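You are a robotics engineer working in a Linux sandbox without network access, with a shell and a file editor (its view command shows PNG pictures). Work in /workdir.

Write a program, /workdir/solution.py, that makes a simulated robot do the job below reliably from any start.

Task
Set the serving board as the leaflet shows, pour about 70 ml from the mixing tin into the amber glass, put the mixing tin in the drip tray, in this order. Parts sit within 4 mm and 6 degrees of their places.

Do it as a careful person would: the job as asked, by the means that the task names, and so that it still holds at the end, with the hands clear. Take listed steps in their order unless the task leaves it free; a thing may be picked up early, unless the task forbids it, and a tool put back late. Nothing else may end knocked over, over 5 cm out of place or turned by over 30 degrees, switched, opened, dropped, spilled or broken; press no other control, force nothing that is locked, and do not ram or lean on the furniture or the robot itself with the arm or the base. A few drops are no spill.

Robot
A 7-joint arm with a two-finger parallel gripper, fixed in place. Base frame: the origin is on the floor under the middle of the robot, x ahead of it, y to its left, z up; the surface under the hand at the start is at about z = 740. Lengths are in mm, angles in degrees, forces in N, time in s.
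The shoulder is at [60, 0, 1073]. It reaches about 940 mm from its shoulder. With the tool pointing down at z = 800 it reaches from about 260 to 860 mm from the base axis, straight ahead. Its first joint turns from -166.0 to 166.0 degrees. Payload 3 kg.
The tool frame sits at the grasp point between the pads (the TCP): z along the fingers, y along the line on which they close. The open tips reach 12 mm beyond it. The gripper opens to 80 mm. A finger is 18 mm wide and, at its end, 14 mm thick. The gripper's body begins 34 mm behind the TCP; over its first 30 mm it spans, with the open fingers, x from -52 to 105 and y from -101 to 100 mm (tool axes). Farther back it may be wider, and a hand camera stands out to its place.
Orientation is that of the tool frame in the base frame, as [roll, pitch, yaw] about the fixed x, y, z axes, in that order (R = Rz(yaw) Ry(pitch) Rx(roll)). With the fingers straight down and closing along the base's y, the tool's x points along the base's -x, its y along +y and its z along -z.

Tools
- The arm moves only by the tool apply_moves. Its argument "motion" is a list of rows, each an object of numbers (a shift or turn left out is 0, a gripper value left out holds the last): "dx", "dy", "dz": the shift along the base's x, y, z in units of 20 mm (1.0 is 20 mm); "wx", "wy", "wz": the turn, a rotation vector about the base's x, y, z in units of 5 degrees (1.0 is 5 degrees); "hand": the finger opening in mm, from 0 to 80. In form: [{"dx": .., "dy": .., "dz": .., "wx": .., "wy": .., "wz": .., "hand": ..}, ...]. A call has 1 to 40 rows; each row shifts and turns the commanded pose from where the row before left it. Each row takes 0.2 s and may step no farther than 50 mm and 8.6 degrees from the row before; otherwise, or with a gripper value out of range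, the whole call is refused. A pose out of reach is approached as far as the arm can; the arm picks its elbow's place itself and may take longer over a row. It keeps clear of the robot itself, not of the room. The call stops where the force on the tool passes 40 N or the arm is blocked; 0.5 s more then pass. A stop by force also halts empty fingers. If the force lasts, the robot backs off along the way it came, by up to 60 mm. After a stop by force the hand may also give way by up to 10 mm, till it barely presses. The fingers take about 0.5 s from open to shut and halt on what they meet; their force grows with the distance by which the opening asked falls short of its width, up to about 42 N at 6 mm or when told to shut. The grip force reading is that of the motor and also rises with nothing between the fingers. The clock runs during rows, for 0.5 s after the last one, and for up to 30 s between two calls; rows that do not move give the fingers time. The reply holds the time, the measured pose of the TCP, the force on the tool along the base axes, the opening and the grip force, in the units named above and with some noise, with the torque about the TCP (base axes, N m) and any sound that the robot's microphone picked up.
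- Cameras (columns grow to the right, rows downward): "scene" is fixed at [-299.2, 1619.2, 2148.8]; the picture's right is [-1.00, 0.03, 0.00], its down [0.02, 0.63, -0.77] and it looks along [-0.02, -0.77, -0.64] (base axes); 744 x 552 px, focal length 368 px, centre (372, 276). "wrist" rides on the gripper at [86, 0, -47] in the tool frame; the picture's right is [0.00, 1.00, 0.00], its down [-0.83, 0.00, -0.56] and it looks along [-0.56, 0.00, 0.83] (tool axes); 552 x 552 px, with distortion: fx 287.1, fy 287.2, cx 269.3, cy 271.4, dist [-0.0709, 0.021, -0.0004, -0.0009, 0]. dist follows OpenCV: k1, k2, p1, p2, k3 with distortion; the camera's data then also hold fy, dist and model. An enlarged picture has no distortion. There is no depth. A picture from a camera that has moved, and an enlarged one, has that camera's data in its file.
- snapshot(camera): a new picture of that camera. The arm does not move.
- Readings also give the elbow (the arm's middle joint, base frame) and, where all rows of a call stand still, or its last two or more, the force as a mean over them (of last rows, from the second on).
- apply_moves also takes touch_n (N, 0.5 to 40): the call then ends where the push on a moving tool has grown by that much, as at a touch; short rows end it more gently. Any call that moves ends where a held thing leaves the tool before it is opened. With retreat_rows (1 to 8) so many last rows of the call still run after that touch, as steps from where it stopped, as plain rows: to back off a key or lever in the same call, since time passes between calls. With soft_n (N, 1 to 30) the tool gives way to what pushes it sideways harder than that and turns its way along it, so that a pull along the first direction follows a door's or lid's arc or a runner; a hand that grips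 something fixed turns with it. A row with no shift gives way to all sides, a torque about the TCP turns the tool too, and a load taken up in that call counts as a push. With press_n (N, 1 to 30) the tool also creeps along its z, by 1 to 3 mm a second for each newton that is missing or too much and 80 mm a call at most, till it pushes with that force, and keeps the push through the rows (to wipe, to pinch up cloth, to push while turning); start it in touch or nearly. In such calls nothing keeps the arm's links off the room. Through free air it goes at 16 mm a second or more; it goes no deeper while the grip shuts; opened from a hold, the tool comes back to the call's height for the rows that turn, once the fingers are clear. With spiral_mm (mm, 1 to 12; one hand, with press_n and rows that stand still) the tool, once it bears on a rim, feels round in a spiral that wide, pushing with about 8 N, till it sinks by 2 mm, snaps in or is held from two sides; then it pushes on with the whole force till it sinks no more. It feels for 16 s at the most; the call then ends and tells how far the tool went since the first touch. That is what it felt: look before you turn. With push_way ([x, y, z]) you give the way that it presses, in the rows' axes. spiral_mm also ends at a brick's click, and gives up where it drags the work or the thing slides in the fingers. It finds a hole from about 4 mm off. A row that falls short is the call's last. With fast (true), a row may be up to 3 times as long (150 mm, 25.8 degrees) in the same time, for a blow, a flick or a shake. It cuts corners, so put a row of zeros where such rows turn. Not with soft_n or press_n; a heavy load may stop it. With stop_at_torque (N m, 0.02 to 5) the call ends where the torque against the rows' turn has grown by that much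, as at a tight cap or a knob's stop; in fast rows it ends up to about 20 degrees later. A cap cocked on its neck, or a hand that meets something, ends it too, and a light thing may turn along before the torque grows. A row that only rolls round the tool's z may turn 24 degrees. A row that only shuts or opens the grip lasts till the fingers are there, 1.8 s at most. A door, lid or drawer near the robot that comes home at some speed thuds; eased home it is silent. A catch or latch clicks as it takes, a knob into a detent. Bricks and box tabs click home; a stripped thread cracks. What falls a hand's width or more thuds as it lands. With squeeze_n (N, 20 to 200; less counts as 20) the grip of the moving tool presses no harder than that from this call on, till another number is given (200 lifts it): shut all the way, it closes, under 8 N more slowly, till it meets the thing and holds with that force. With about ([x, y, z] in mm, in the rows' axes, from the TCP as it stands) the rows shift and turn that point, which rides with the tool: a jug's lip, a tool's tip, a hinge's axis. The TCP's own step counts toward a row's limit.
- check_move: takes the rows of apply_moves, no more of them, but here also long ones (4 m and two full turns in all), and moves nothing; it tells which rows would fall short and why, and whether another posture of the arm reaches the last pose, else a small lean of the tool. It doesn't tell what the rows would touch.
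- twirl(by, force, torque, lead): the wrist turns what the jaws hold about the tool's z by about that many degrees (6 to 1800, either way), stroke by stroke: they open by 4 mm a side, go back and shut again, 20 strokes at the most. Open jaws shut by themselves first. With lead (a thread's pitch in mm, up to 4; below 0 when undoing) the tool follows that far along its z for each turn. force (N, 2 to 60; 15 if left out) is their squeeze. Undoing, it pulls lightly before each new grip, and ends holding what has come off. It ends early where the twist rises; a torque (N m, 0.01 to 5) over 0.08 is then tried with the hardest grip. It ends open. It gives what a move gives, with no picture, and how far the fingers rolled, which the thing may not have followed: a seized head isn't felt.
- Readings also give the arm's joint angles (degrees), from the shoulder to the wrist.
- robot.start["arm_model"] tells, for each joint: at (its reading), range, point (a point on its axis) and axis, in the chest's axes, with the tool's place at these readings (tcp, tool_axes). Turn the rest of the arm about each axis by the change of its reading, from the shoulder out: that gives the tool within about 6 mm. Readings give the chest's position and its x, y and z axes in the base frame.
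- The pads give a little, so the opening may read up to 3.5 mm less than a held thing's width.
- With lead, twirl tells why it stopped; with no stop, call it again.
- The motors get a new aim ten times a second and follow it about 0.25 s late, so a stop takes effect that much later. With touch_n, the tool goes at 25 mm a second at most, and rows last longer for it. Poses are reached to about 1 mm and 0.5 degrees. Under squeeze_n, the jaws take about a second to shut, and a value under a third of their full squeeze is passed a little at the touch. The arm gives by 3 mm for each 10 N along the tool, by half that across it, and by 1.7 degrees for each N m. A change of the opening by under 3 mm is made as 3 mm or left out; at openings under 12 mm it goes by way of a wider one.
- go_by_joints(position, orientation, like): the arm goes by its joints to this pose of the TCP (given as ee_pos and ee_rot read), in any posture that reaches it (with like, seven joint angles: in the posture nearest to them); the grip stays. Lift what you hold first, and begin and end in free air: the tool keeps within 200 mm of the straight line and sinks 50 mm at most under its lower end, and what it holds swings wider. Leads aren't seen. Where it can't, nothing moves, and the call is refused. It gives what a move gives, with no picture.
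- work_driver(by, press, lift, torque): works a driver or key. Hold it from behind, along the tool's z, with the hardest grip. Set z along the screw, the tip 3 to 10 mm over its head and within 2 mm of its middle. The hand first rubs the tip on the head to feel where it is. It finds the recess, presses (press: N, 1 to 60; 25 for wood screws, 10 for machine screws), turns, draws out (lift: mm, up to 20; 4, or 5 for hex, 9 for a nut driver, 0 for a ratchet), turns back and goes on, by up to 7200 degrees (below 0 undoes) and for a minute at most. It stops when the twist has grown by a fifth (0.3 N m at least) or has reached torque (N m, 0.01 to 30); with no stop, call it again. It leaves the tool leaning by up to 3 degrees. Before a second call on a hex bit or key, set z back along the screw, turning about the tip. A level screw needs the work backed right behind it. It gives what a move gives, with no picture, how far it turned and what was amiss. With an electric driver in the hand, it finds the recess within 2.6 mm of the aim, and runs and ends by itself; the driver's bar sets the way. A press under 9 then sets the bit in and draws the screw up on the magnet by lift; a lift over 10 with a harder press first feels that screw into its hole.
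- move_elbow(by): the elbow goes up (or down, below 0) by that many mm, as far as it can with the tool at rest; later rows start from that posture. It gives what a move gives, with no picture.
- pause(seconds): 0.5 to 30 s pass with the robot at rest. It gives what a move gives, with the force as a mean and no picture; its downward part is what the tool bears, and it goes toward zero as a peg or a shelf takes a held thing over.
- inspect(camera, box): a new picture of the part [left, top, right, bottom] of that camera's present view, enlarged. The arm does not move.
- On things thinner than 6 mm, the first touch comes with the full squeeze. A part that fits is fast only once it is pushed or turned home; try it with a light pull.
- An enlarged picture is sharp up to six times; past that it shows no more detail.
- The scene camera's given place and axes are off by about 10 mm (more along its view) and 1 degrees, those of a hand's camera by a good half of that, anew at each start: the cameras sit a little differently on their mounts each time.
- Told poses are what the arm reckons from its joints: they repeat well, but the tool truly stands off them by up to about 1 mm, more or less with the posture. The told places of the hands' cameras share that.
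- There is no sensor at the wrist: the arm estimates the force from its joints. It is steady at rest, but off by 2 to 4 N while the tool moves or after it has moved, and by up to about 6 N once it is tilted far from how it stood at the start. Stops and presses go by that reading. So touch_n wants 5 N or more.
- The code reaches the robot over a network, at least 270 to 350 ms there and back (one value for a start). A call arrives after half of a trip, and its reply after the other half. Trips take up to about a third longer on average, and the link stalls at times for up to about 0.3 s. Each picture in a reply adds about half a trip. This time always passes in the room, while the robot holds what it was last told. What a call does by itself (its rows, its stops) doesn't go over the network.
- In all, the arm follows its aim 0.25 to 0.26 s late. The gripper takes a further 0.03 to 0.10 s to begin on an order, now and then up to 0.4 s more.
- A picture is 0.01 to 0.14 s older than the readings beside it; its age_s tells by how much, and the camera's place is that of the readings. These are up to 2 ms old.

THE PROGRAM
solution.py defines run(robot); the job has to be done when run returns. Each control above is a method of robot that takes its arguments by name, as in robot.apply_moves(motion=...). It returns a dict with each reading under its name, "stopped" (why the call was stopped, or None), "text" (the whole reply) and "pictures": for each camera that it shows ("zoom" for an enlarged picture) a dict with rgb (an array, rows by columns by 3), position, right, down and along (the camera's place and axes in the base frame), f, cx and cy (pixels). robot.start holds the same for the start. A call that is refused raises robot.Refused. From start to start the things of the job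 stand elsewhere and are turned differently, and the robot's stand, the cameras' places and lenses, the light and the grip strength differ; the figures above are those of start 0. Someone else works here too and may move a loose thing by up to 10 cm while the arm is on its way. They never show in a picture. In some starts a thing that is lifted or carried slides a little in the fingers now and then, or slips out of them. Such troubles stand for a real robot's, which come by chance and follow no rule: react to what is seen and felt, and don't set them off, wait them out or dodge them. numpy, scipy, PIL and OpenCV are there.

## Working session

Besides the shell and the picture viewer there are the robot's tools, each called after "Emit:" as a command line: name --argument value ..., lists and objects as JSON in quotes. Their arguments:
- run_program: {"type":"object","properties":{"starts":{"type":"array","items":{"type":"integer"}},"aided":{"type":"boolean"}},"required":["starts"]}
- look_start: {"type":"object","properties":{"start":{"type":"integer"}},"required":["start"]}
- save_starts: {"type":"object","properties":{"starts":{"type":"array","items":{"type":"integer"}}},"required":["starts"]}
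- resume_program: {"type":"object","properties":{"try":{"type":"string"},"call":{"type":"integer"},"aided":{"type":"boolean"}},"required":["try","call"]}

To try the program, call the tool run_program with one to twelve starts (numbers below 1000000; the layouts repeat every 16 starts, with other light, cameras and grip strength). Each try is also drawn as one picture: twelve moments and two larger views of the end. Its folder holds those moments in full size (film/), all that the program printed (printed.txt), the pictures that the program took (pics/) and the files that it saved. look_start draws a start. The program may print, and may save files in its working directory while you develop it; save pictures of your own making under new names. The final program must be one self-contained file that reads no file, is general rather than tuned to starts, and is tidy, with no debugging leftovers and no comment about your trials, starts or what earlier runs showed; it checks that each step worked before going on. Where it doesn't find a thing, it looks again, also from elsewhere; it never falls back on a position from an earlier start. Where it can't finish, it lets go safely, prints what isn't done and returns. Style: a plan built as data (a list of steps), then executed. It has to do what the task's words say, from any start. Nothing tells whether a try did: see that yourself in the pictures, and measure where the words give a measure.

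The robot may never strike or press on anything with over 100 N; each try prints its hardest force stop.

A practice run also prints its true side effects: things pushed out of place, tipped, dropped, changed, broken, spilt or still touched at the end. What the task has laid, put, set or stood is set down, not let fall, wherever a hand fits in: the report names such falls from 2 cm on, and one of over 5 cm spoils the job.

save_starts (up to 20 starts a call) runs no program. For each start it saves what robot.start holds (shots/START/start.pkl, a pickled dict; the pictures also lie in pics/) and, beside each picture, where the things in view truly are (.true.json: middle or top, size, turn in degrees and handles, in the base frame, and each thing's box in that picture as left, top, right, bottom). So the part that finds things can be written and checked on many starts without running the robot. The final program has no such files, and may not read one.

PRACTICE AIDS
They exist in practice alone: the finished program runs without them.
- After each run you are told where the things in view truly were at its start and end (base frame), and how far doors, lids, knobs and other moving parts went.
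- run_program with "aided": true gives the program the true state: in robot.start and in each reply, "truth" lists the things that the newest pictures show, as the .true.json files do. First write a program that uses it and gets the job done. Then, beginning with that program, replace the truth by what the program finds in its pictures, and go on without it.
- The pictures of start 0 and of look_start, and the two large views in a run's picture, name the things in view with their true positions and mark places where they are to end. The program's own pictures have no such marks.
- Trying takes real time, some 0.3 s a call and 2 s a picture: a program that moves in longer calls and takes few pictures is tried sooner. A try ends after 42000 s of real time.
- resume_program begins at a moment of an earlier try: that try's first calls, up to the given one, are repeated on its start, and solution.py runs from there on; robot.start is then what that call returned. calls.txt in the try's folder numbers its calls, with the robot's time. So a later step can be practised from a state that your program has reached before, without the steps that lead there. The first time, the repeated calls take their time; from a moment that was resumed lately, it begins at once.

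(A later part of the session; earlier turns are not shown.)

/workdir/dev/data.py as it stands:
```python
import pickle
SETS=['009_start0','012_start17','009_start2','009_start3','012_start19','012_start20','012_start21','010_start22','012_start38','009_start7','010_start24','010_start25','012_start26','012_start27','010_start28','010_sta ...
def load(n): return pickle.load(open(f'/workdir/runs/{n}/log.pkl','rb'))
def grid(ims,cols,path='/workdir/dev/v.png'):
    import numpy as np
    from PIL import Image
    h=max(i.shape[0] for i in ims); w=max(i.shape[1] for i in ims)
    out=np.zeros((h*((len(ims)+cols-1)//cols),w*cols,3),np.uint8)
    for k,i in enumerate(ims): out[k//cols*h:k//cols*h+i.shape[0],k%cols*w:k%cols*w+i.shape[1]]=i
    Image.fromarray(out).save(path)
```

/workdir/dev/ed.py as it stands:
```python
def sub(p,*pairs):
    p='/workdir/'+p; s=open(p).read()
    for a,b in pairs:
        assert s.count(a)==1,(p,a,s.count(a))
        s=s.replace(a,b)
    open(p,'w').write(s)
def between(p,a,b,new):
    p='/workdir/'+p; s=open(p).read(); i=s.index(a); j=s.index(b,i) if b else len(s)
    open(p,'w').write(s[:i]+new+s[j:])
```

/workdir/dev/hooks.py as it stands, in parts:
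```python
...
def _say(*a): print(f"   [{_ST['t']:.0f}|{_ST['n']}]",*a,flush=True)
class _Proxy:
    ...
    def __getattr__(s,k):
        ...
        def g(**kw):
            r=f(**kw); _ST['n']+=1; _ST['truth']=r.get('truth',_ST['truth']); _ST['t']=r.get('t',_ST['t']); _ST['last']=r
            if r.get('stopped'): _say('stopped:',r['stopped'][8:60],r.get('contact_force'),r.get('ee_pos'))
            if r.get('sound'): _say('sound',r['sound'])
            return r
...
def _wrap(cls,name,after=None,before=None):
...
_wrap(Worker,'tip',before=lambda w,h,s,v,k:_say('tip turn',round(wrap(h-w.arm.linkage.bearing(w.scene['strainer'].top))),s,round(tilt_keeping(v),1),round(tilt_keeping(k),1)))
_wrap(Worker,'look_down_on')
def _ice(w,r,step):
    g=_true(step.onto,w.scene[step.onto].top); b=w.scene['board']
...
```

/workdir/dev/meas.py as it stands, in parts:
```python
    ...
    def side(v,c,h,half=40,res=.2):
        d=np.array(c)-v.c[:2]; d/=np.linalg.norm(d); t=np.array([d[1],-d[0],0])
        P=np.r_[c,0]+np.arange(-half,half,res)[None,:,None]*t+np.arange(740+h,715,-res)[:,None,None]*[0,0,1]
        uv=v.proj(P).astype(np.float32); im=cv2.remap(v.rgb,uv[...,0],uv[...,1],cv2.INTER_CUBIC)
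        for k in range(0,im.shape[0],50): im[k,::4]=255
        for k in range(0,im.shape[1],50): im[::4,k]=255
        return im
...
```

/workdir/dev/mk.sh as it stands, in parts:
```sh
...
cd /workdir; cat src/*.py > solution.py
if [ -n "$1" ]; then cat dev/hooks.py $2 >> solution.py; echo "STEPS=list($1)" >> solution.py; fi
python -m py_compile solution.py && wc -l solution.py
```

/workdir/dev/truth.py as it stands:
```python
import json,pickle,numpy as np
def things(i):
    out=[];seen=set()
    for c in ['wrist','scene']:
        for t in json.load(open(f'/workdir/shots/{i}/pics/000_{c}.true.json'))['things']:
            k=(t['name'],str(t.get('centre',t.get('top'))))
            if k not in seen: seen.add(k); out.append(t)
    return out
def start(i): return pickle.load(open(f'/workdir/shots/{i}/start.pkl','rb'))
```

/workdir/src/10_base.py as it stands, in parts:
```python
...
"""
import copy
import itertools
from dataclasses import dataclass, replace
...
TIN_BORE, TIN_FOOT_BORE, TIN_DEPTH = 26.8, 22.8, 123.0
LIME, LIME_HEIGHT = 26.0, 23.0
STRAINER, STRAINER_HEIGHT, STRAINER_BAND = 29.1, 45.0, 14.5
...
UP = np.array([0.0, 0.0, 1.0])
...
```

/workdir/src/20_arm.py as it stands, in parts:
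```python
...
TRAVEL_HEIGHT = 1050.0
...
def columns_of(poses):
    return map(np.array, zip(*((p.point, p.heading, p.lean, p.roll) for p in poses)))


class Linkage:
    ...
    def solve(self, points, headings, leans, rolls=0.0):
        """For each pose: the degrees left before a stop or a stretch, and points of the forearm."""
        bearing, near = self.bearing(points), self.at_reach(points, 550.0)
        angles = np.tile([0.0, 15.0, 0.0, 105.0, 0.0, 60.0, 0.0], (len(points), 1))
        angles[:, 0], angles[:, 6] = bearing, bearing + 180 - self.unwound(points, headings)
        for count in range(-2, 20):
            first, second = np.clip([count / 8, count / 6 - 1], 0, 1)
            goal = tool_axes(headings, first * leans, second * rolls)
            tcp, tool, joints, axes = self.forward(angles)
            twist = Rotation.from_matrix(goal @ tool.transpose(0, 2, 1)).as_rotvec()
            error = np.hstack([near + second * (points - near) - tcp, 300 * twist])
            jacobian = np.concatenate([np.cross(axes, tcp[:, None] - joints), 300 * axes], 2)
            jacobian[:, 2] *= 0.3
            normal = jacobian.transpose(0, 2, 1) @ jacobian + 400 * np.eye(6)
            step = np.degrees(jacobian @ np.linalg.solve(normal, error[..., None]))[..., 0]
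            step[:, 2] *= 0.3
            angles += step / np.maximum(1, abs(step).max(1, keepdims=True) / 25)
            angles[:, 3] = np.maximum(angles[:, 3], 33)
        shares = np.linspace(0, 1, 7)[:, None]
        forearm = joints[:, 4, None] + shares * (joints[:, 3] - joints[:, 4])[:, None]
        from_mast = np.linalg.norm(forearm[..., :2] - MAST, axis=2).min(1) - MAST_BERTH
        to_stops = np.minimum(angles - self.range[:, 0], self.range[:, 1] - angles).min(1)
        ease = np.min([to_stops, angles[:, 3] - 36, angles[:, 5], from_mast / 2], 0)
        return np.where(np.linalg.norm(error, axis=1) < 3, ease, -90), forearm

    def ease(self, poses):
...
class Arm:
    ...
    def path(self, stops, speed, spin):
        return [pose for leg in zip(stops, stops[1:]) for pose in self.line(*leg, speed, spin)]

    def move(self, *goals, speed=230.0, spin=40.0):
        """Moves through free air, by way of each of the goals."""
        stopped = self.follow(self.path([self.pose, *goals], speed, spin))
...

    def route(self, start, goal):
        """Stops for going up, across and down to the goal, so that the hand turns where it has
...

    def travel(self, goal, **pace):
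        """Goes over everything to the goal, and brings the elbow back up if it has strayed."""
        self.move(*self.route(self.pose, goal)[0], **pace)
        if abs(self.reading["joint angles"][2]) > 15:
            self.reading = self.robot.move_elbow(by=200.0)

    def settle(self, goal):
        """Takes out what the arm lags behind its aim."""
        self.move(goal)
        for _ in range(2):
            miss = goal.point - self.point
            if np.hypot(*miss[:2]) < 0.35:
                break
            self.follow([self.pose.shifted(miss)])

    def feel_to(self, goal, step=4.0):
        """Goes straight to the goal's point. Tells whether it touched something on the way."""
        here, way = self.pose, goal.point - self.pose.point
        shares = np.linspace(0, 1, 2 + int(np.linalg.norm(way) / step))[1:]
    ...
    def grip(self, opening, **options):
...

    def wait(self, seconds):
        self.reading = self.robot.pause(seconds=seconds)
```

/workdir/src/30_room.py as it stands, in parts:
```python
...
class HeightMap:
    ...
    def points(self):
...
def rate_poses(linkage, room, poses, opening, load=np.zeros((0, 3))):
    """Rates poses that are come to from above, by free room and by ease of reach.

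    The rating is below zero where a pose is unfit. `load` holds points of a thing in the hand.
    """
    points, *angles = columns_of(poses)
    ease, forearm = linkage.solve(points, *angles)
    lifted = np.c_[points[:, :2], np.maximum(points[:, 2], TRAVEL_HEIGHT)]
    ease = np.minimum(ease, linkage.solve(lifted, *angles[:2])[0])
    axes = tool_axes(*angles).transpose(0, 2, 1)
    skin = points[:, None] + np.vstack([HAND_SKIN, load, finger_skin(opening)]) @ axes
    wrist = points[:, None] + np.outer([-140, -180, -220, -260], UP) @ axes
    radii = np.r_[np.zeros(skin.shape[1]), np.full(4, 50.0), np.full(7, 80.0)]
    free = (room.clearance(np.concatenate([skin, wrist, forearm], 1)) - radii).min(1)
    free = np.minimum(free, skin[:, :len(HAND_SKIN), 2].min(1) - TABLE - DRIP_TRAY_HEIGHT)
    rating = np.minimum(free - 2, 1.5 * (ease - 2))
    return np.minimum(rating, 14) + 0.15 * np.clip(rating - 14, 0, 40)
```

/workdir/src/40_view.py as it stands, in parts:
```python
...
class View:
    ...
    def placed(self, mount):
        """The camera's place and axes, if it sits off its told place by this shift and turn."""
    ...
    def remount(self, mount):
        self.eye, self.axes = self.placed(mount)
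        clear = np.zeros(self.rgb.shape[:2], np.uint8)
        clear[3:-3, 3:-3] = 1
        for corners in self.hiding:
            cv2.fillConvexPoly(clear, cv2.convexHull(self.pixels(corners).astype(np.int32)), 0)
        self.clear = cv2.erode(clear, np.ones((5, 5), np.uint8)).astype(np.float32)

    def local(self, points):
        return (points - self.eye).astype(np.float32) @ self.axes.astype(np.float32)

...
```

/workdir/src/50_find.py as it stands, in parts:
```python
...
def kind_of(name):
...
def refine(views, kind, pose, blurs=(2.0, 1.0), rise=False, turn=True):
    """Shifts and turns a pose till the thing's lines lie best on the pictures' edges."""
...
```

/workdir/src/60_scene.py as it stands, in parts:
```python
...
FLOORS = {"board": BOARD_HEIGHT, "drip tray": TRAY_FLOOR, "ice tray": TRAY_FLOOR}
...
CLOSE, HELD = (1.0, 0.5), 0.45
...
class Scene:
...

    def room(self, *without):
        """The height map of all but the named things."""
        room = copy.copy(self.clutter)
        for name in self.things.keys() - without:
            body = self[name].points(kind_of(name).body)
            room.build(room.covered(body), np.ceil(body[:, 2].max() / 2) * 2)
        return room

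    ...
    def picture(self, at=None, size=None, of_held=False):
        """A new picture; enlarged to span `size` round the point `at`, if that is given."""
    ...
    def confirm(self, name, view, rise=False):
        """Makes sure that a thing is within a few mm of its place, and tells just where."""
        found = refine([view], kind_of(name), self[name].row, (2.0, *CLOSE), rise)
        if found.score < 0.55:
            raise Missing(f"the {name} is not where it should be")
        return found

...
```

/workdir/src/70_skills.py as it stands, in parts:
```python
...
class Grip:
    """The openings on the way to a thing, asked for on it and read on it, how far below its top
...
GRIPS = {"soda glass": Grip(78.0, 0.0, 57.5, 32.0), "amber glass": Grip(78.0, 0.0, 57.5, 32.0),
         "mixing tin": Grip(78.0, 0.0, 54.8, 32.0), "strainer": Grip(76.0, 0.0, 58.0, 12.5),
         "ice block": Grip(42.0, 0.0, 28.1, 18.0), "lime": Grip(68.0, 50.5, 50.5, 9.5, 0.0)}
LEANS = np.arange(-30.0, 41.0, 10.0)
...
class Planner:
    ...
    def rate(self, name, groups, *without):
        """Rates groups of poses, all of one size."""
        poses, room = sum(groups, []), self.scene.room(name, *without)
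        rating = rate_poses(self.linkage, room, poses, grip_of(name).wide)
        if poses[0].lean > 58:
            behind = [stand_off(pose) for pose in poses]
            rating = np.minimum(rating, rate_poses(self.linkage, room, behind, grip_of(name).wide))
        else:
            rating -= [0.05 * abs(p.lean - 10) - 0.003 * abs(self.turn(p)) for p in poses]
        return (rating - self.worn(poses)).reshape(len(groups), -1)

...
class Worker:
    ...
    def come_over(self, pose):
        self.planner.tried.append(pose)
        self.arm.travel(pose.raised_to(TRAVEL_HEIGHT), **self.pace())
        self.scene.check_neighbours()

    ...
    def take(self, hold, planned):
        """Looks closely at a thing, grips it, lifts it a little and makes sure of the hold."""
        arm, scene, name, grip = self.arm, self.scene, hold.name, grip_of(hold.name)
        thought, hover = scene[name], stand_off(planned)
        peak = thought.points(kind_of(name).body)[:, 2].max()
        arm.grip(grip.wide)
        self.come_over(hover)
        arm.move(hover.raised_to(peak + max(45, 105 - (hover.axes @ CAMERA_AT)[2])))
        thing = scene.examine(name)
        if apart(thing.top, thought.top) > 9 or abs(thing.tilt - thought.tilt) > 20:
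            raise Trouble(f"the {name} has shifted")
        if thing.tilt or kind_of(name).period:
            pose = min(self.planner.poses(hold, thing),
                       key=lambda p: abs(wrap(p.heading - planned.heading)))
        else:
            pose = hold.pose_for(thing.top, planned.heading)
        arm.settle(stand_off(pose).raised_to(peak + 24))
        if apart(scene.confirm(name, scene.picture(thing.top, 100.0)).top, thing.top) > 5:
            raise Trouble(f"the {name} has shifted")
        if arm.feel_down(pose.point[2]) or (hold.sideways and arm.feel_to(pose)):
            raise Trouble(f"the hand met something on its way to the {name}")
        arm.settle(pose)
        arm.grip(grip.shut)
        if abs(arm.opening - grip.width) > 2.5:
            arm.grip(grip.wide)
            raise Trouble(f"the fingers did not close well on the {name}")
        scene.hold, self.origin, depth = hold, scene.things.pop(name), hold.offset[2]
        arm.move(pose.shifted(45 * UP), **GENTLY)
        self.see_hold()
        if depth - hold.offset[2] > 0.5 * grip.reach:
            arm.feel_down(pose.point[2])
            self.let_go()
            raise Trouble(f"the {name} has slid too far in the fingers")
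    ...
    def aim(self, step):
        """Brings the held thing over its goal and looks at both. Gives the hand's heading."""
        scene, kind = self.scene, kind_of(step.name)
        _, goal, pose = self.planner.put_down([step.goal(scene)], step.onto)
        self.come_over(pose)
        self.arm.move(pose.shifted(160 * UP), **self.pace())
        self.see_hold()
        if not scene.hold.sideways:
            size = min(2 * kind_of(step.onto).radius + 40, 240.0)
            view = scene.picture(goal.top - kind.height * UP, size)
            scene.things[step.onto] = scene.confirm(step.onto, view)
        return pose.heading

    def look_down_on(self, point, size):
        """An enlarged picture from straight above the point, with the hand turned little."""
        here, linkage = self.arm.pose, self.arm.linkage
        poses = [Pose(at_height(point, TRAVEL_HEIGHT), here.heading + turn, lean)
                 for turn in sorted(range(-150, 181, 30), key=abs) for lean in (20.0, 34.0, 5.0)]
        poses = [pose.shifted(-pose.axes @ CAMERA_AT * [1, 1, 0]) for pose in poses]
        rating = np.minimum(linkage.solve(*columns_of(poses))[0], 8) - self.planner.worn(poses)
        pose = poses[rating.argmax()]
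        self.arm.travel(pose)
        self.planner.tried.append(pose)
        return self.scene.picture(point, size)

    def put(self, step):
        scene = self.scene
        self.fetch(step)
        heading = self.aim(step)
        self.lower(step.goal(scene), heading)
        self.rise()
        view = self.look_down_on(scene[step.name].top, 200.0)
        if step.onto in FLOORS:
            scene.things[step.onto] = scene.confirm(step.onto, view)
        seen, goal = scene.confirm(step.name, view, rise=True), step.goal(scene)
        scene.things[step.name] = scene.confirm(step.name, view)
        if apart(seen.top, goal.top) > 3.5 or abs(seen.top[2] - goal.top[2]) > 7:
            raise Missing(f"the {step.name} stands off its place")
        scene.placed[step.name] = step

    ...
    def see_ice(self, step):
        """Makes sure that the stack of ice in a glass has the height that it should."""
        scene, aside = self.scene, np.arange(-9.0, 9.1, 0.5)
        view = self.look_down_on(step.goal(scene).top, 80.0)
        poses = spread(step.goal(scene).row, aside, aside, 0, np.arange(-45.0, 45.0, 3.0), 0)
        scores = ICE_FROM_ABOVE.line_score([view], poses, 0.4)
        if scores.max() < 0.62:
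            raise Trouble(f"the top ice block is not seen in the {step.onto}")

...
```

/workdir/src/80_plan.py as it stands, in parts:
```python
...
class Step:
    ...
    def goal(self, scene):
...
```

```bash
cd /workdir && ls runs | tail -8; cut -c1-190 runs/014_start2/printed.txt | head -70; cat dev/lib.py dev/pics.py
```

```text
013_start0
013_start1
013_start3
013_start7
014_start0
014_start2
014_start3
014_start5
   [55|30] survey mount [ 5.9 -4.2  5.1  0.1 -0.8 -0.4] {'board': 1.17, 'driay': 1.25, 'iceay': 1.16, 'limme': 1.4, 'strer': 1.21, 'mixin': 1.07, 'strst': 1.11, 'ambss': 1.04, 'sodss': 0.95,
   [55|30] take amber glass [ 0.  0. 20.] lean 0 turn 171
   [87|35] examine amber glass 1.12 [316.  664.4 880.    0.    0. ]  err [-0.   0.4  0. ] yaw 40 tilt 0
   [91|39] confirm amber glass 1.11 [316.2 664.7 880.    0.    0. ]  err [0.2 0.7 0. ] yaw 40 tilt 0
   [100|46] hold False [ 0.  0. 20.] 0.0 op 58.0 42.8 top [317.7 664.1 924.7]  err [-0.3  0.1 -1.3] yaw 10 tilt 0
   [107|51] hold False [ 0.  0. 20.] 0.0 op 58.0 42.9 top [ 235.6  560.6 1051.6]  err [-0.4 -0.4 -0.4] yaw 10 tilt 0
   [107|52] confirm board 1.24 [213.3 567.3 764.  -44.9   0. ]  err [-0.7  0.3  0. ] yaw 0 tilt 0
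   [116|56] stopped: in row 14: the force on the tool changed by as much  [-2.7, -1.7, 0.6] [234.2, 559.9, 871.3]
   [116|56] release [234.2 559.9 891.3]  err [ 0.2 -0.1 -0.7] yaw 9 tilt 0 j [-68. -30. 140.]
   [123|61] confirm board 1.10 [213.3 567.4 764.  -45.    0. ]  err [-0.7  0.4  0. ] yaw 0 tilt 0
   [123|61] confirm amber glass 1.24 [ 234.   560.3  891.8 -104.7    0. ]  err [-0.   0.3 -0.2] yaw 10 tilt 0
   [123|61] confirm amber glass 1.24 [ 234.   560.3  892.  -104.7    0. ]  err [-0.   0.3  0. ] yaw 10 tilt 0
Done: the amber glass in the middle recess.
   [123|61] take lime [-0.  -0.  -4.9] lean -20 turn 150
   [133|67] examine lime 1.44 [403.7 594.9 763.    0.    0. ]  err [ 0.7 -0.1 -0.5] yaw -15 tilt 0
   [137|71] confirm lime 1.34 [404.2 595.4 763.    0.    0. ]  err [ 1.2  0.4 -0.5] yaw -15 tilt 0
   [139|72] stopped: in row 4: the arm was blocked (forearm on something  [0.5, -0.6, -1.6] [404.5, 599.8, 788.8]
Trouble with the lime in the small recess: the hand met something on its way to the lime.
   [142|73] take lime [-0.  -0.  -4.9] lean -20 turn 150
   [149|79] examine lime 1.44 [403.5 594.9 763.    0.    0. ]  err [ 0.5 -0.1 -0.5] yaw -15 tilt 0
   [152|82] confirm lime 1.33 [404.2 595.3 763.    0.    0. ]  err [ 1.2  0.3 -0.5] yaw -15 tilt 0
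   [154|83] stopped: in row 4: the arm was blocked (forearm on something  [0.7, -0.7, -1.7] [404.5, 599.1, 788.5]
Trouble with the lime in the small recess: the hand met something on its way to the lime.
   [158|84] take lime [-0.  -0.  -4.9] lean -20 turn -165
   [166|90] examine lime 1.42 [403.5 595.5 763.    0.    0. ]  err [ 0.5  0.5 -0.5] yaw -15 tilt 0
   [170|94] confirm lime 1.42 [403.5 595.9 763.    0.    0. ]  err [ 0.5  0.9 -0.5] yaw -15 tilt 0
   [178|101] hold True [-0.  -0.  -4.9] -20.0 op 49.2 4.7 top [404.  594.8 808.1]  err [0.  0.8 0.6] yaw -30 tilt 0
   [190|106] hold True [-0.  -0.  -4.9] -20.0 op 49.2 5.2 top [286.7 508.4 934.3]  err [-0.3  0.4 -0.2] yaw -30 tilt 0
   [190|107] confirm board 1.01 [213.  567.9 764.  -45.    0. ]  err [-1.   0.9  0. ] yaw -0 tilt 0
   [198|111] release [286.1 509.  775.1]  err [-0.9 -0.  -0.4] yaw -30 tilt 0 j [-82. -42. 142.]
   [206|116] confirm board 0.72 [213.  567.3 764.  -44.8   0. ]  err [-1.   0.3  0. ] yaw 0 tilt 0
   [206|116] confirm lime 1.43 [286.1 508.5 777.   -0.1   0. ]  err [-0.9 -0.5  1.5] yaw -30 tilt 0
   [206|116] confirm lime 1.42 [286.1 508.6 775.   -0.1   0. ]  err [-0.9 -0.4 -0.5] yaw -30 tilt 0
Done: the lime in the small recess.
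   [206|116] take strainer [-0.  -0.  -0.9] lean 10 turn -147
   [217|122] examine strainer 1.23 [324.7 411.3 785.    0.    0. ]  err [-0.3  0.3  0.5] yaw -40 tilt 0
   [221|126] confirm strainer 1.16 [324.7 410.9 785.    0.    0. ]  err [-0.3 -0.1  0.5] yaw -40 tilt 0
   [228|131] hold True [-0.  -0.  -0.9] 10.0 op 57.0 43.3 top [325.1 410.3 829.8]  err [0.1 0.3 0.3] yaw -40 tilt 0
   [236|136] hold True [-0.  -0.  -0.9] 10.0 op 57.0 42.9 top [ 234.8  559.7 1065.8]  err [ 0.8 -0.3  0.3] yaw -40 tilt 0
   [236|137] confirm amber glass 1.31 [ 234.   560.4  892.  -104.7    0. ]  err [-0.   0.4  0. ] yaw 10 tilt 0
   [245|141] stopped: in row 14: the force on the tool changed by as much  [0.2, -0.3, 0.2] [234.5, 560.3, 908.1]
   [245|141] release [234.5 560.3 907.2]  err [ 0.5  0.3 -0.3] yaw -40 tilt 0 j [-70. -30. 139.]
   [251|146] confirm strainer 1.25 [ 234.1  560.2  906.9 -104.8    0. ]  err [0.1 0.2 0.4] yaw -40 tilt 0
   [251|146] confirm strainer 1.25 [ 234.1  560.3  906.5 -104.8    0. ]  err [0.1 0.3 0. ] yaw -40 tilt 0
Done: the strainer on the amber glass.
   [251|146] take mixing tin [ 0.   0.  18.6] lean 10 turn 178
   [262|152] examine mixing tin 1.34 [382.8 341.3 865.    0.    0. ]  err [ 0.8  0.3 -0.5] yaw -42 tilt 0
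   [264|154] confirm mixing tin 1.33 [382.8 340.9 865.    0.    0. ]  err [ 0.8 -0.1 -0.5] yaw -42 tilt 0
   [273|161] hold True [ 0.   0.  18.6] 10.0 op 54.7 42.9 top [382.2 341.2 909.1]  err [-0.8  0.2 -0.4] yaw 3 tilt 0
   [292|166] stopped: in row 16: the force on the tool changed by as much  [-0.5, -1.2, -2.1] [240.7, 691.2, 846.5]
   [292|166] release [240.7 691.2 865.1]  err [ 0.7 -0.8 -0.4] yaw 3 tilt 0 j [-76. -56. 142.]
   [296|168] take mixing tin [ 4.  0. 55.] lean 75 turn -90
   [306|174] examine mixing tin 1.24 [240.  692.2 865.    0.    0. ]  err [-0.   0.2 -0.5] yaw -42 tilt 0
   [307|176] confirm mixing tin 1.29 [239.6 692.1 865.    0.    0. ]  err [-0.4  0.1 -0.5] yaw -42 tilt 0
Trouble with 70 ml in the amber glass: the fingers did not close well on the mixing tin.
   [324|184] take mixing tin [ 4.  0. 55.] lean 75 turn -90
   [331|190] examine mixing tin 1.24 [239.9 692.5 865.    0.    0. ]  err [-0.1  0.5 -0.5] yaw -42 tilt 0
   [334|194] confirm mixing tin 1.27 [240.  692.2 865.    0.    0. ]  err [-0.   0.2 -0.5] yaw -42 tilt 0
Trouble with 70 ml in the amber glass: the fingers did not close well on the mixing tin.
   [352|202] take mixing tin [ 4.  0. 55.] lean 75 turn -90
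   [358|208] examine mixing tin 1.23 [239.9 692.4 865.    0.    0. ]  err [-0.1  0.4 -0.5] yaw -42 tilt 0
   [362|212] confirm mixing tin 1.26 [239.9 692.5 865.    0.    0. ]  err [-0.1  0.5 -0.5] yaw -42 tilt 0
Trouble with 70 ml in the amber glass: the fingers did not close well on the mixing tin.
   [379|220] take mixing tin [ 4.  0. 55.] lean 75 turn -90
   [385|226] examine mixing tin 1.25 [240.  692.7 865.    0.    0. ]  err [-0.   0.7 -0.5] yaw -42 tilt 0
   [389|230] confirm mixing tin 1.28 [240.  692.6 865.    0.    0. ]  err [-0.   0.6 -0.5] yaw -42 tilt 0
Trouble with 70 ml in the amber glass: the fingers did not close well on the mixing tin.
   [405|237] take mixing tin [ 4.  0. 55.] lean 75 turn -90
   [412|243] examine mixing tin 1.26 [240.2 692.7 865.    0.    0. ]  err [-0.8  0.7 -0.5] yaw -42 tilt 0
   [415|247] confirm mixing tin 1.28 [240.  692.9 865.    0.    0. ]  err [-1.   0.9 -0.5] yaw -42 tilt 0
import glob,sys,pickle,time
for f in sorted(glob.glob('/workdir/src/*.py')): exec(compile(open(f).read(),f,'exec'))
import truth
from PIL import Image
np.set_printoptions(precision=1,suppress=True,linewidth=220)
from data import *
import os
def view_of(r,mount):
    R=Rotation.from_euler('xyz',r['ee_rot'],degrees=True).as_matrix(); p=np.array(r['ee_pos'])
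    return View(list(r['pictures'].values())[-1] if r['tag']!='start' else r['pictures']['wrist'],[p+b@R.T for b in hand_bodies(r['opening'])],mount)
def mount_of(n,log):
    f=f'/workdir/runs/{n}/mount.npy'
    if not os.path.exists(f): np.save(f,fit_mount([view_of(r,np.zeros(6)) for r in log if r['tag']=='survey']))
    return np.load(f)
NAMES={'serving board':'board','garnish lime':'lime','cone strainer':'strainer','ice block':'ice'}
def truth_of(log,upto=None):
    T={};ice=[]
    for r in log[:upto]:
        I=[t for t in r['truth'] if t['name']=='ice block']
        if len(I)>=len(ice): ice=I
        for t in r['truth']:
            if 'centre' in t: T[NAMES.get(t['name'],t['name'])]=t
            elif 'top' in t and 'drip tray' not in T: T['drip tray']=dict(centre=[*t['top'][:2],746.],size=[110,110,12],yaw=t['yaw'],tilt=0,foot_top_z=[740,752])
    return T,ice
def top_of(t): return at_height(t['centre'],t['foot_top_z'][1])
import sys; sys.path.insert(0,'/workdir/dev')
from lib import *
def rec_view(r):
    p=dict(r['pic']); p['rgb']=cv2.imdecode(p['rgb'],1); return View(p,r['hiding'],r['mount'])
def draw(v,thing,kind,col):
    im=v.rgb
    for u in v.pixels(thing.points(np.vstack(kind.lines)[:,:3])): cv2.circle(im,(int(round(u[0]*4)),int(round(u[1]*4))),6,col,-1,cv2.LINE_AA,2)
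def thing_of(row): return Thing(np.array(row[:3]),row[3],row[4])
if __name__=='__main__':
    ims=[]
    for a in sys.argv[1:]:
        n,ns=a.split(':'); log=load(n)
        for r in log:
            if str(r['n']) in ns.split(',') or r['tag'] in ns.split(','):
                v=rec_view(r); v.rgb=v.rgb.copy(); v.rgb[v.clear==0]//=2
                if r['hold'] and r['tag']=='check_hold': draw(v,thing_of(r['hold'][3]),kind_of(r['hold'][0]),(255,0,255))
                im=cv2.resize(v.rgb,(400,400),interpolation=cv2.INTER_AREA); cv2.putText(im,f"{n[4:]} {r['n']} {r['tag']}",(4,14),0,.5,(0,255,255)); ims.append(im)
    grid(ims[:16],4); print(len(ims))
```

```bash
cd /workdir && grep -h "hold True" runs/014_start*/printed.txt | grep -E "op (4[0-9]|5[01])" | cut -c1-120; cat > /tmp/a.py <<'E'
import sys; sys.path.insert(0,'/workdir/dev')
from data import *
import glob,os
for n in ['014_start0','014_start2','014_start3','014_start5','013_start0','013_start1','013_start3','013_start7']:
    log=load(n); o=[]
    for r in log:
        x=(r['reading']['opening'],r['reading']['gripper_force'])
        if not o or abs(o[-1][0]-x[0])>1.2: o.append(x)
    print(n,o[:22])
E
python /tmp/a.py; head -30 runs/014_start0/calls.txt | cut -c1-160
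```

```text
   [148|67] hold True [-0.  -0.  -3.9] 10.0 op 50.8 0.4 top [448.2 138.4 807.4]  err [ 0.2  0.4 -0.1] yaw -33 tilt 0
   [159|72] hold True [-0.  -0.  -3.9] 10.0 op 50.8 0.4 top [649.3  86.1 934.4]  err [ 0.3  0.1 -0.1] yaw -32 tilt 0
   [178|101] hold True [-0.  -0.  -4.9] -20.0 op 49.2 4.7 top [404.  594.8 808.1]  err [0.  0.8 0.6] yaw -30 tilt 0
   [190|106] hold True [-0.  -0.  -4.9] -20.0 op 49.2 5.2 top [286.7 508.4 934.3]  err [-0.3  0.4 -0.2] yaw -30 tilt 0
   [150|73] hold True [-0.  -0.  -4.9] -20.0 op 49.7 4.1 top [542.2 471.  808.2]  err [-1.8  0.   0.7] yaw 19 tilt 0
   [162|78] hold True [-0.  -0.  -4.9] -20.0 op 49.7 4.3 top [424.2 546.7 935. ]  err [-2.8  1.7 -0.5] yaw 19 tilt 1
   [145|73] hold True [-0.  -0.  -3.9] 10.0 op 50.0 4.2 top [255.4 479.6 807.9]  err [-1.6 -0.4  0.4] yaw -38 tilt 0
   [153|77] hold True [-0.  -0.  -3.9] 10.0 op 50.0 3.8 top [337.7 586.6 935.3]  err [-1.3  0.6  0.8] yaw -38 tilt 0
014_start0 [(79.9, 0.0), (57.5, 41.7), (77.6, 0.0), (67.6, 0.0), (50.8, 0.4), (67.8, 0.0), (77.8, 0.1), (54.7, 42.0), (77.8, 0.1), (57.5, 42.3), (75.5, 0.1), (77.6, 0.0)]
014_start2 [(80.0, 0.1), (58.0, 42.8), (78.0, 0.1), (67.9, 0.1), (49.2, 4.7), (68.3, 0.0), (76.4, 0.0), (57.0, 43.3), (75.9, 0.2), (54.7, 42.9), (77.7, 0.1)]
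014_start3 [(80.1, 0.0), (57.0, 37.4), (78.0, 0.1), (67.9, 0.1), (49.7, 4.1), (67.9, 0.0), (75.9, 0.0), (58.1, 36.7), (75.9, 0.1), (54.2, 37.5), (78.0, 0.2)]
014_start5 [(80.0, 0.0), (56.5, 26.1), (77.5, 0.0), (67.5, 0.0), (50.0, 4.2), (68.0, 0.1), (76.0, 0.0), (57.2, 25.7), (76.2, 0.0), (55.0, 26.0), (78.0, 0.1)]
013_start0 [(79.9, 0.0), (58.0, 42.2), (78.0, 0.0), (57.7, 41.6), (77.7, 0.0), (57.5, 41.8), (77.6, 0.0), (57.5, 41.9), (77.6, 0.0), (57.0, 42.2), (78.0, 0.1), (42.0, 0.1), (28.1, 42.2), (42.1, 0.0), (28.1, 42.2), (42.1, 0.0), (28.1, 42.8), (42.1, 0.0), (28.1, 42.5), (42.1, 0.1)]
013_start1 [(80.2, 0.1), (77.5, 0.0), (57.8, 40.0), (77.9, 0.0), (56.6, 40.0), (77.9, 0.0), (56.6, 40.3), (77.5, 0.0), (56.6, 40.3)]
013_start3 [(80.1, 0.0), (57.7, 36.8), (77.7, 0.0), (57.0, 37.1), (78.0, 0.2), (42.0, 0.0), (28.3, 37.3), (42.3, 0.1), (28.3, 36.6), (42.3, 0.1), (28.3, 37.2), (42.3, 0.1), (28.3, 36.9)]
013_start7 [(79.9, 0.1), (57.7, 21.7), (77.7, 0.1), (57.7, 22.0), (77.7, 0.0), (58.1, 21.7), (78.1, 0.0), (42.2, 0.1), (28.5, 21.7), (42.5, 0.1), (28.5, 21.7), (42.5, 0.1), (28.5, 22.3), (42.5, 0.0), (28.5, 21.3), (42.5, 0.1), (28.5, 22.1), (41.4, 0.1), (28.5, 21.7), (41.4, 0.1)]
1 1.1 s apply_moves
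2 3.4 s apply_moves
3 3.8 s snapshot
4 7.9 s apply_moves
5 8.3 s snapshot
6 12.2 s apply_moves
7 13.7 s move_elbow
8 14.0 s snapshot
9 21.5 s apply_moves
10 21.9 s snapshot
11 24.8 s apply_moves
12 25.3 s snapshot
13 29.1 s apply_moves
14 29.4 s snapshot
15 32.0 s apply_moves
16 32.5 s snapshot
17 36.2 s apply_moves
18 36.6 s snapshot
19 39.4 s apply_moves
20 39.8 s snapshot
21 44.7 s apply_moves
22 45.9 s move_elbow
23 46.3 s snapshot
24 66.1 s apply_moves
25 69.2 s apply_moves
26 71.1 s apply_moves
27 71.5 s inspect
28 73.0 s apply_moves
29 74.1 s apply_moves
30 75.2 s apply_moves
```

```bash
cd /workdir && cat > /tmp/e.py <<'E'
import sys; sys.path.insert(0,'/workdir/dev')
from ed import *
sub('src/10_base.py',("LIME, LIME_HEIGHT = 26.0, 23.0","LIME, LIME_HEIGHT = 26.0, 23.5"))
sub('src/20_arm.py',
('''        """For each pose: the degrees left before a stop or a stretch, and points of the forearm."""''',
 '''        """For each pose: the degrees left before a stop or a stretch, points of the forearm, and
        the joint angles."""'''),
("ease, -90), forearm\n","ease, -90), forearm, angles\n"))
between('src/20_arm.py','    def travel(self','    def settle(self','''    def travel(self, goal, **pace):
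        """Goes over everything to the goal."""
        self.move(*self.route(self.pose, goal)[0][:-1], **pace)
        self.right_elbow()
        if goal.point[2] < TRAVEL_HEIGHT:
            self.move(goal, **pace)

    def right_elbow(self):
        """Brings the elbow back up where it has strayed to the side."""
        (ease,), _, (angles,) = self.linkage.solve(*columns_of([self.pose]))
        if ease > 0 and abs(self.reading["joint angles"][2] - angles[2]) > 20:
            point, axes = self.aim
            turn = Rotation.from_matrix(axes).as_euler("xyz", degrees=True)
            with contextlib.suppress(self.robot.Refused):
                self.reading = self.robot.go_by_joints(position=point.tolist(), like=angles.tolist(),
                                                       orientation=turn.tolist())

''')
sub('src/20_arm.py',('''    def wait(self, seconds):''','''    def pinch(self, opening):
        """Shuts the fingers on a soft thing, a little further each time, till they press it."""
        for asked in opening - 0.6 * np.arange(4):
            self.grip(asked + 5)
            self.grip(asked)
            self.wait(0.5)
            if self.reading["gripper_force"] > 1.5:
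                break

    def wait(self, seconds):'''))
sub('src/10_base.py',("import copy\n","import contextlib\nimport copy\n"))
sub('src/30_room.py',("ease, forearm = linkage.solve","ease, forearm, _ = linkage.solve"))
sub('src/40_view.py',('''    def local(self, points):''','''    def behind(self, bodies):
        """The same view, blocked by more bodies."""
        view = copy.copy(self)
        view.hiding = self.hiding + bodies
        view.remount(self.mount)
        return view

    def local(self, points):'''),
("        self.eye, self.axes = self.placed(mount)\n","        self.mount, (self.eye, self.axes) = mount, self.placed(mount)\n"))
sub('src/60_scene.py',('''        found = refine([view], kind_of(name), self[name].row, (2.0, *CLOSE), rise)
''','''        if name in FLOORS:
            view = view.behind([self.hull(other) for other in self.things.keys() - FLOORS.keys()])
        found = refine([view], kind_of(name), self[name].row, (2.0, *CLOSE), rise)
'''),
('''    def room(self, *without):''','''    def hull(self, name):
        return self[name].points(kind_of(name).body)

    def room(self, *without):'''),
("            body = self[name].points(kind_of(name).body)\n","            body = self.hull(name)\n"))
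sub('src/70_skills.py',
('Grip(78.0, 0.0, 54.8, 32.0)','Grip(78.0, 0.0, 53.3, 32.0)'),
('Grip(68.0, 50.5, 50.5, 9.5, 0.0)','Grip(68.0, 50.7, 49.8, 9.5, 0.0)'),
("        peak = thought.points(kind_of(name).body)[:, 2].max()\n","        peak = scene.hull(name)[:, 2].max()\n"),
('''        arm.grip(grip.shut)
        if abs(arm.opening - grip.width) > 2.5:
''','''        (arm.pinch if grip.shut else arm.grip)(grip.shut)
        if abs(arm.opening - grip.width) > 3:
'''),
("            size = min(2 * kind_of(step.onto).radius + 40, 240.0)\n            view = scene.picture(goal.top - kind.height * UP, size)\n",
 "            view = scene.picture(goal.top - kind.height * UP, 2 * kind_of(step.onto).radius + 40)\n"),
('''    def look_down_on(self, point, size):
        """An enlarged picture from straight above the point, with the hand turned little."""''',
'''    def look_down_on(self, point):
        """Brings the camera straight above the point, with the hand turned little."""'''),
("        self.planner.tried.append(pose)\n        return self.scene.picture(point, size)\n","        self.planner.tried.append(pose)\n"),
('''        view = self.look_down_on(scene[step.name].top, 200.0)
        if step.onto in FLOORS:
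            scene.things[step.onto] = scene.confirm(step.onto, view)
''','''        self.look_down_on(scene[step.name].top)
        if step.onto in FLOORS:
            view = scene.picture(scene[step.onto].top, 2 * kind_of(step.onto).radius + 40)
            scene.things[step.onto] = scene.confirm(step.onto, view)
        view = scene.picture(scene[step.name].top, 110.0)
'''),
("        view = self.look_down_on(step.goal(scene).top, 80.0)\n","        self.look_down_on(step.goal(scene).top)\n        view = scene.picture(step.goal(scene).top, 80.0)\n"),
("rating -= [0.05 * abs(p.lean - 10) - 0.003 * abs(self.turn(p)) for p in poses]","rating -= [0.05 * abs(p.lean - 10) + 2 * (p.lean < -5) - 0.003 * abs(self.turn(p))\n                       for p in poses]"),
)
sub('dev/hooks.py',("            if r.get('stopped')","            if k=='go_by_joints': _say('joints',np.round(_ST.get('j',[0]*7)),np.round(r['joint angles']),np.round(np.subtract(r['ee_pos'],kw['position']),1))\n            _ST['j']=r.get('joint angles',_ST.get('j'))\n            if r.get('stopped')"),
("_wrap(Worker,'look_down_on')\n","_wrap(Worker,'put')\n_wrap(Arm,'pinch',lambda a,r,o:_say('pinch',a.opening,a.reading['gripper_force']))\n"))
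E
python /tmp/e.py && dev/mk.sh '[1,14,15,16,17]'
```

```text
1690 solution.py
```

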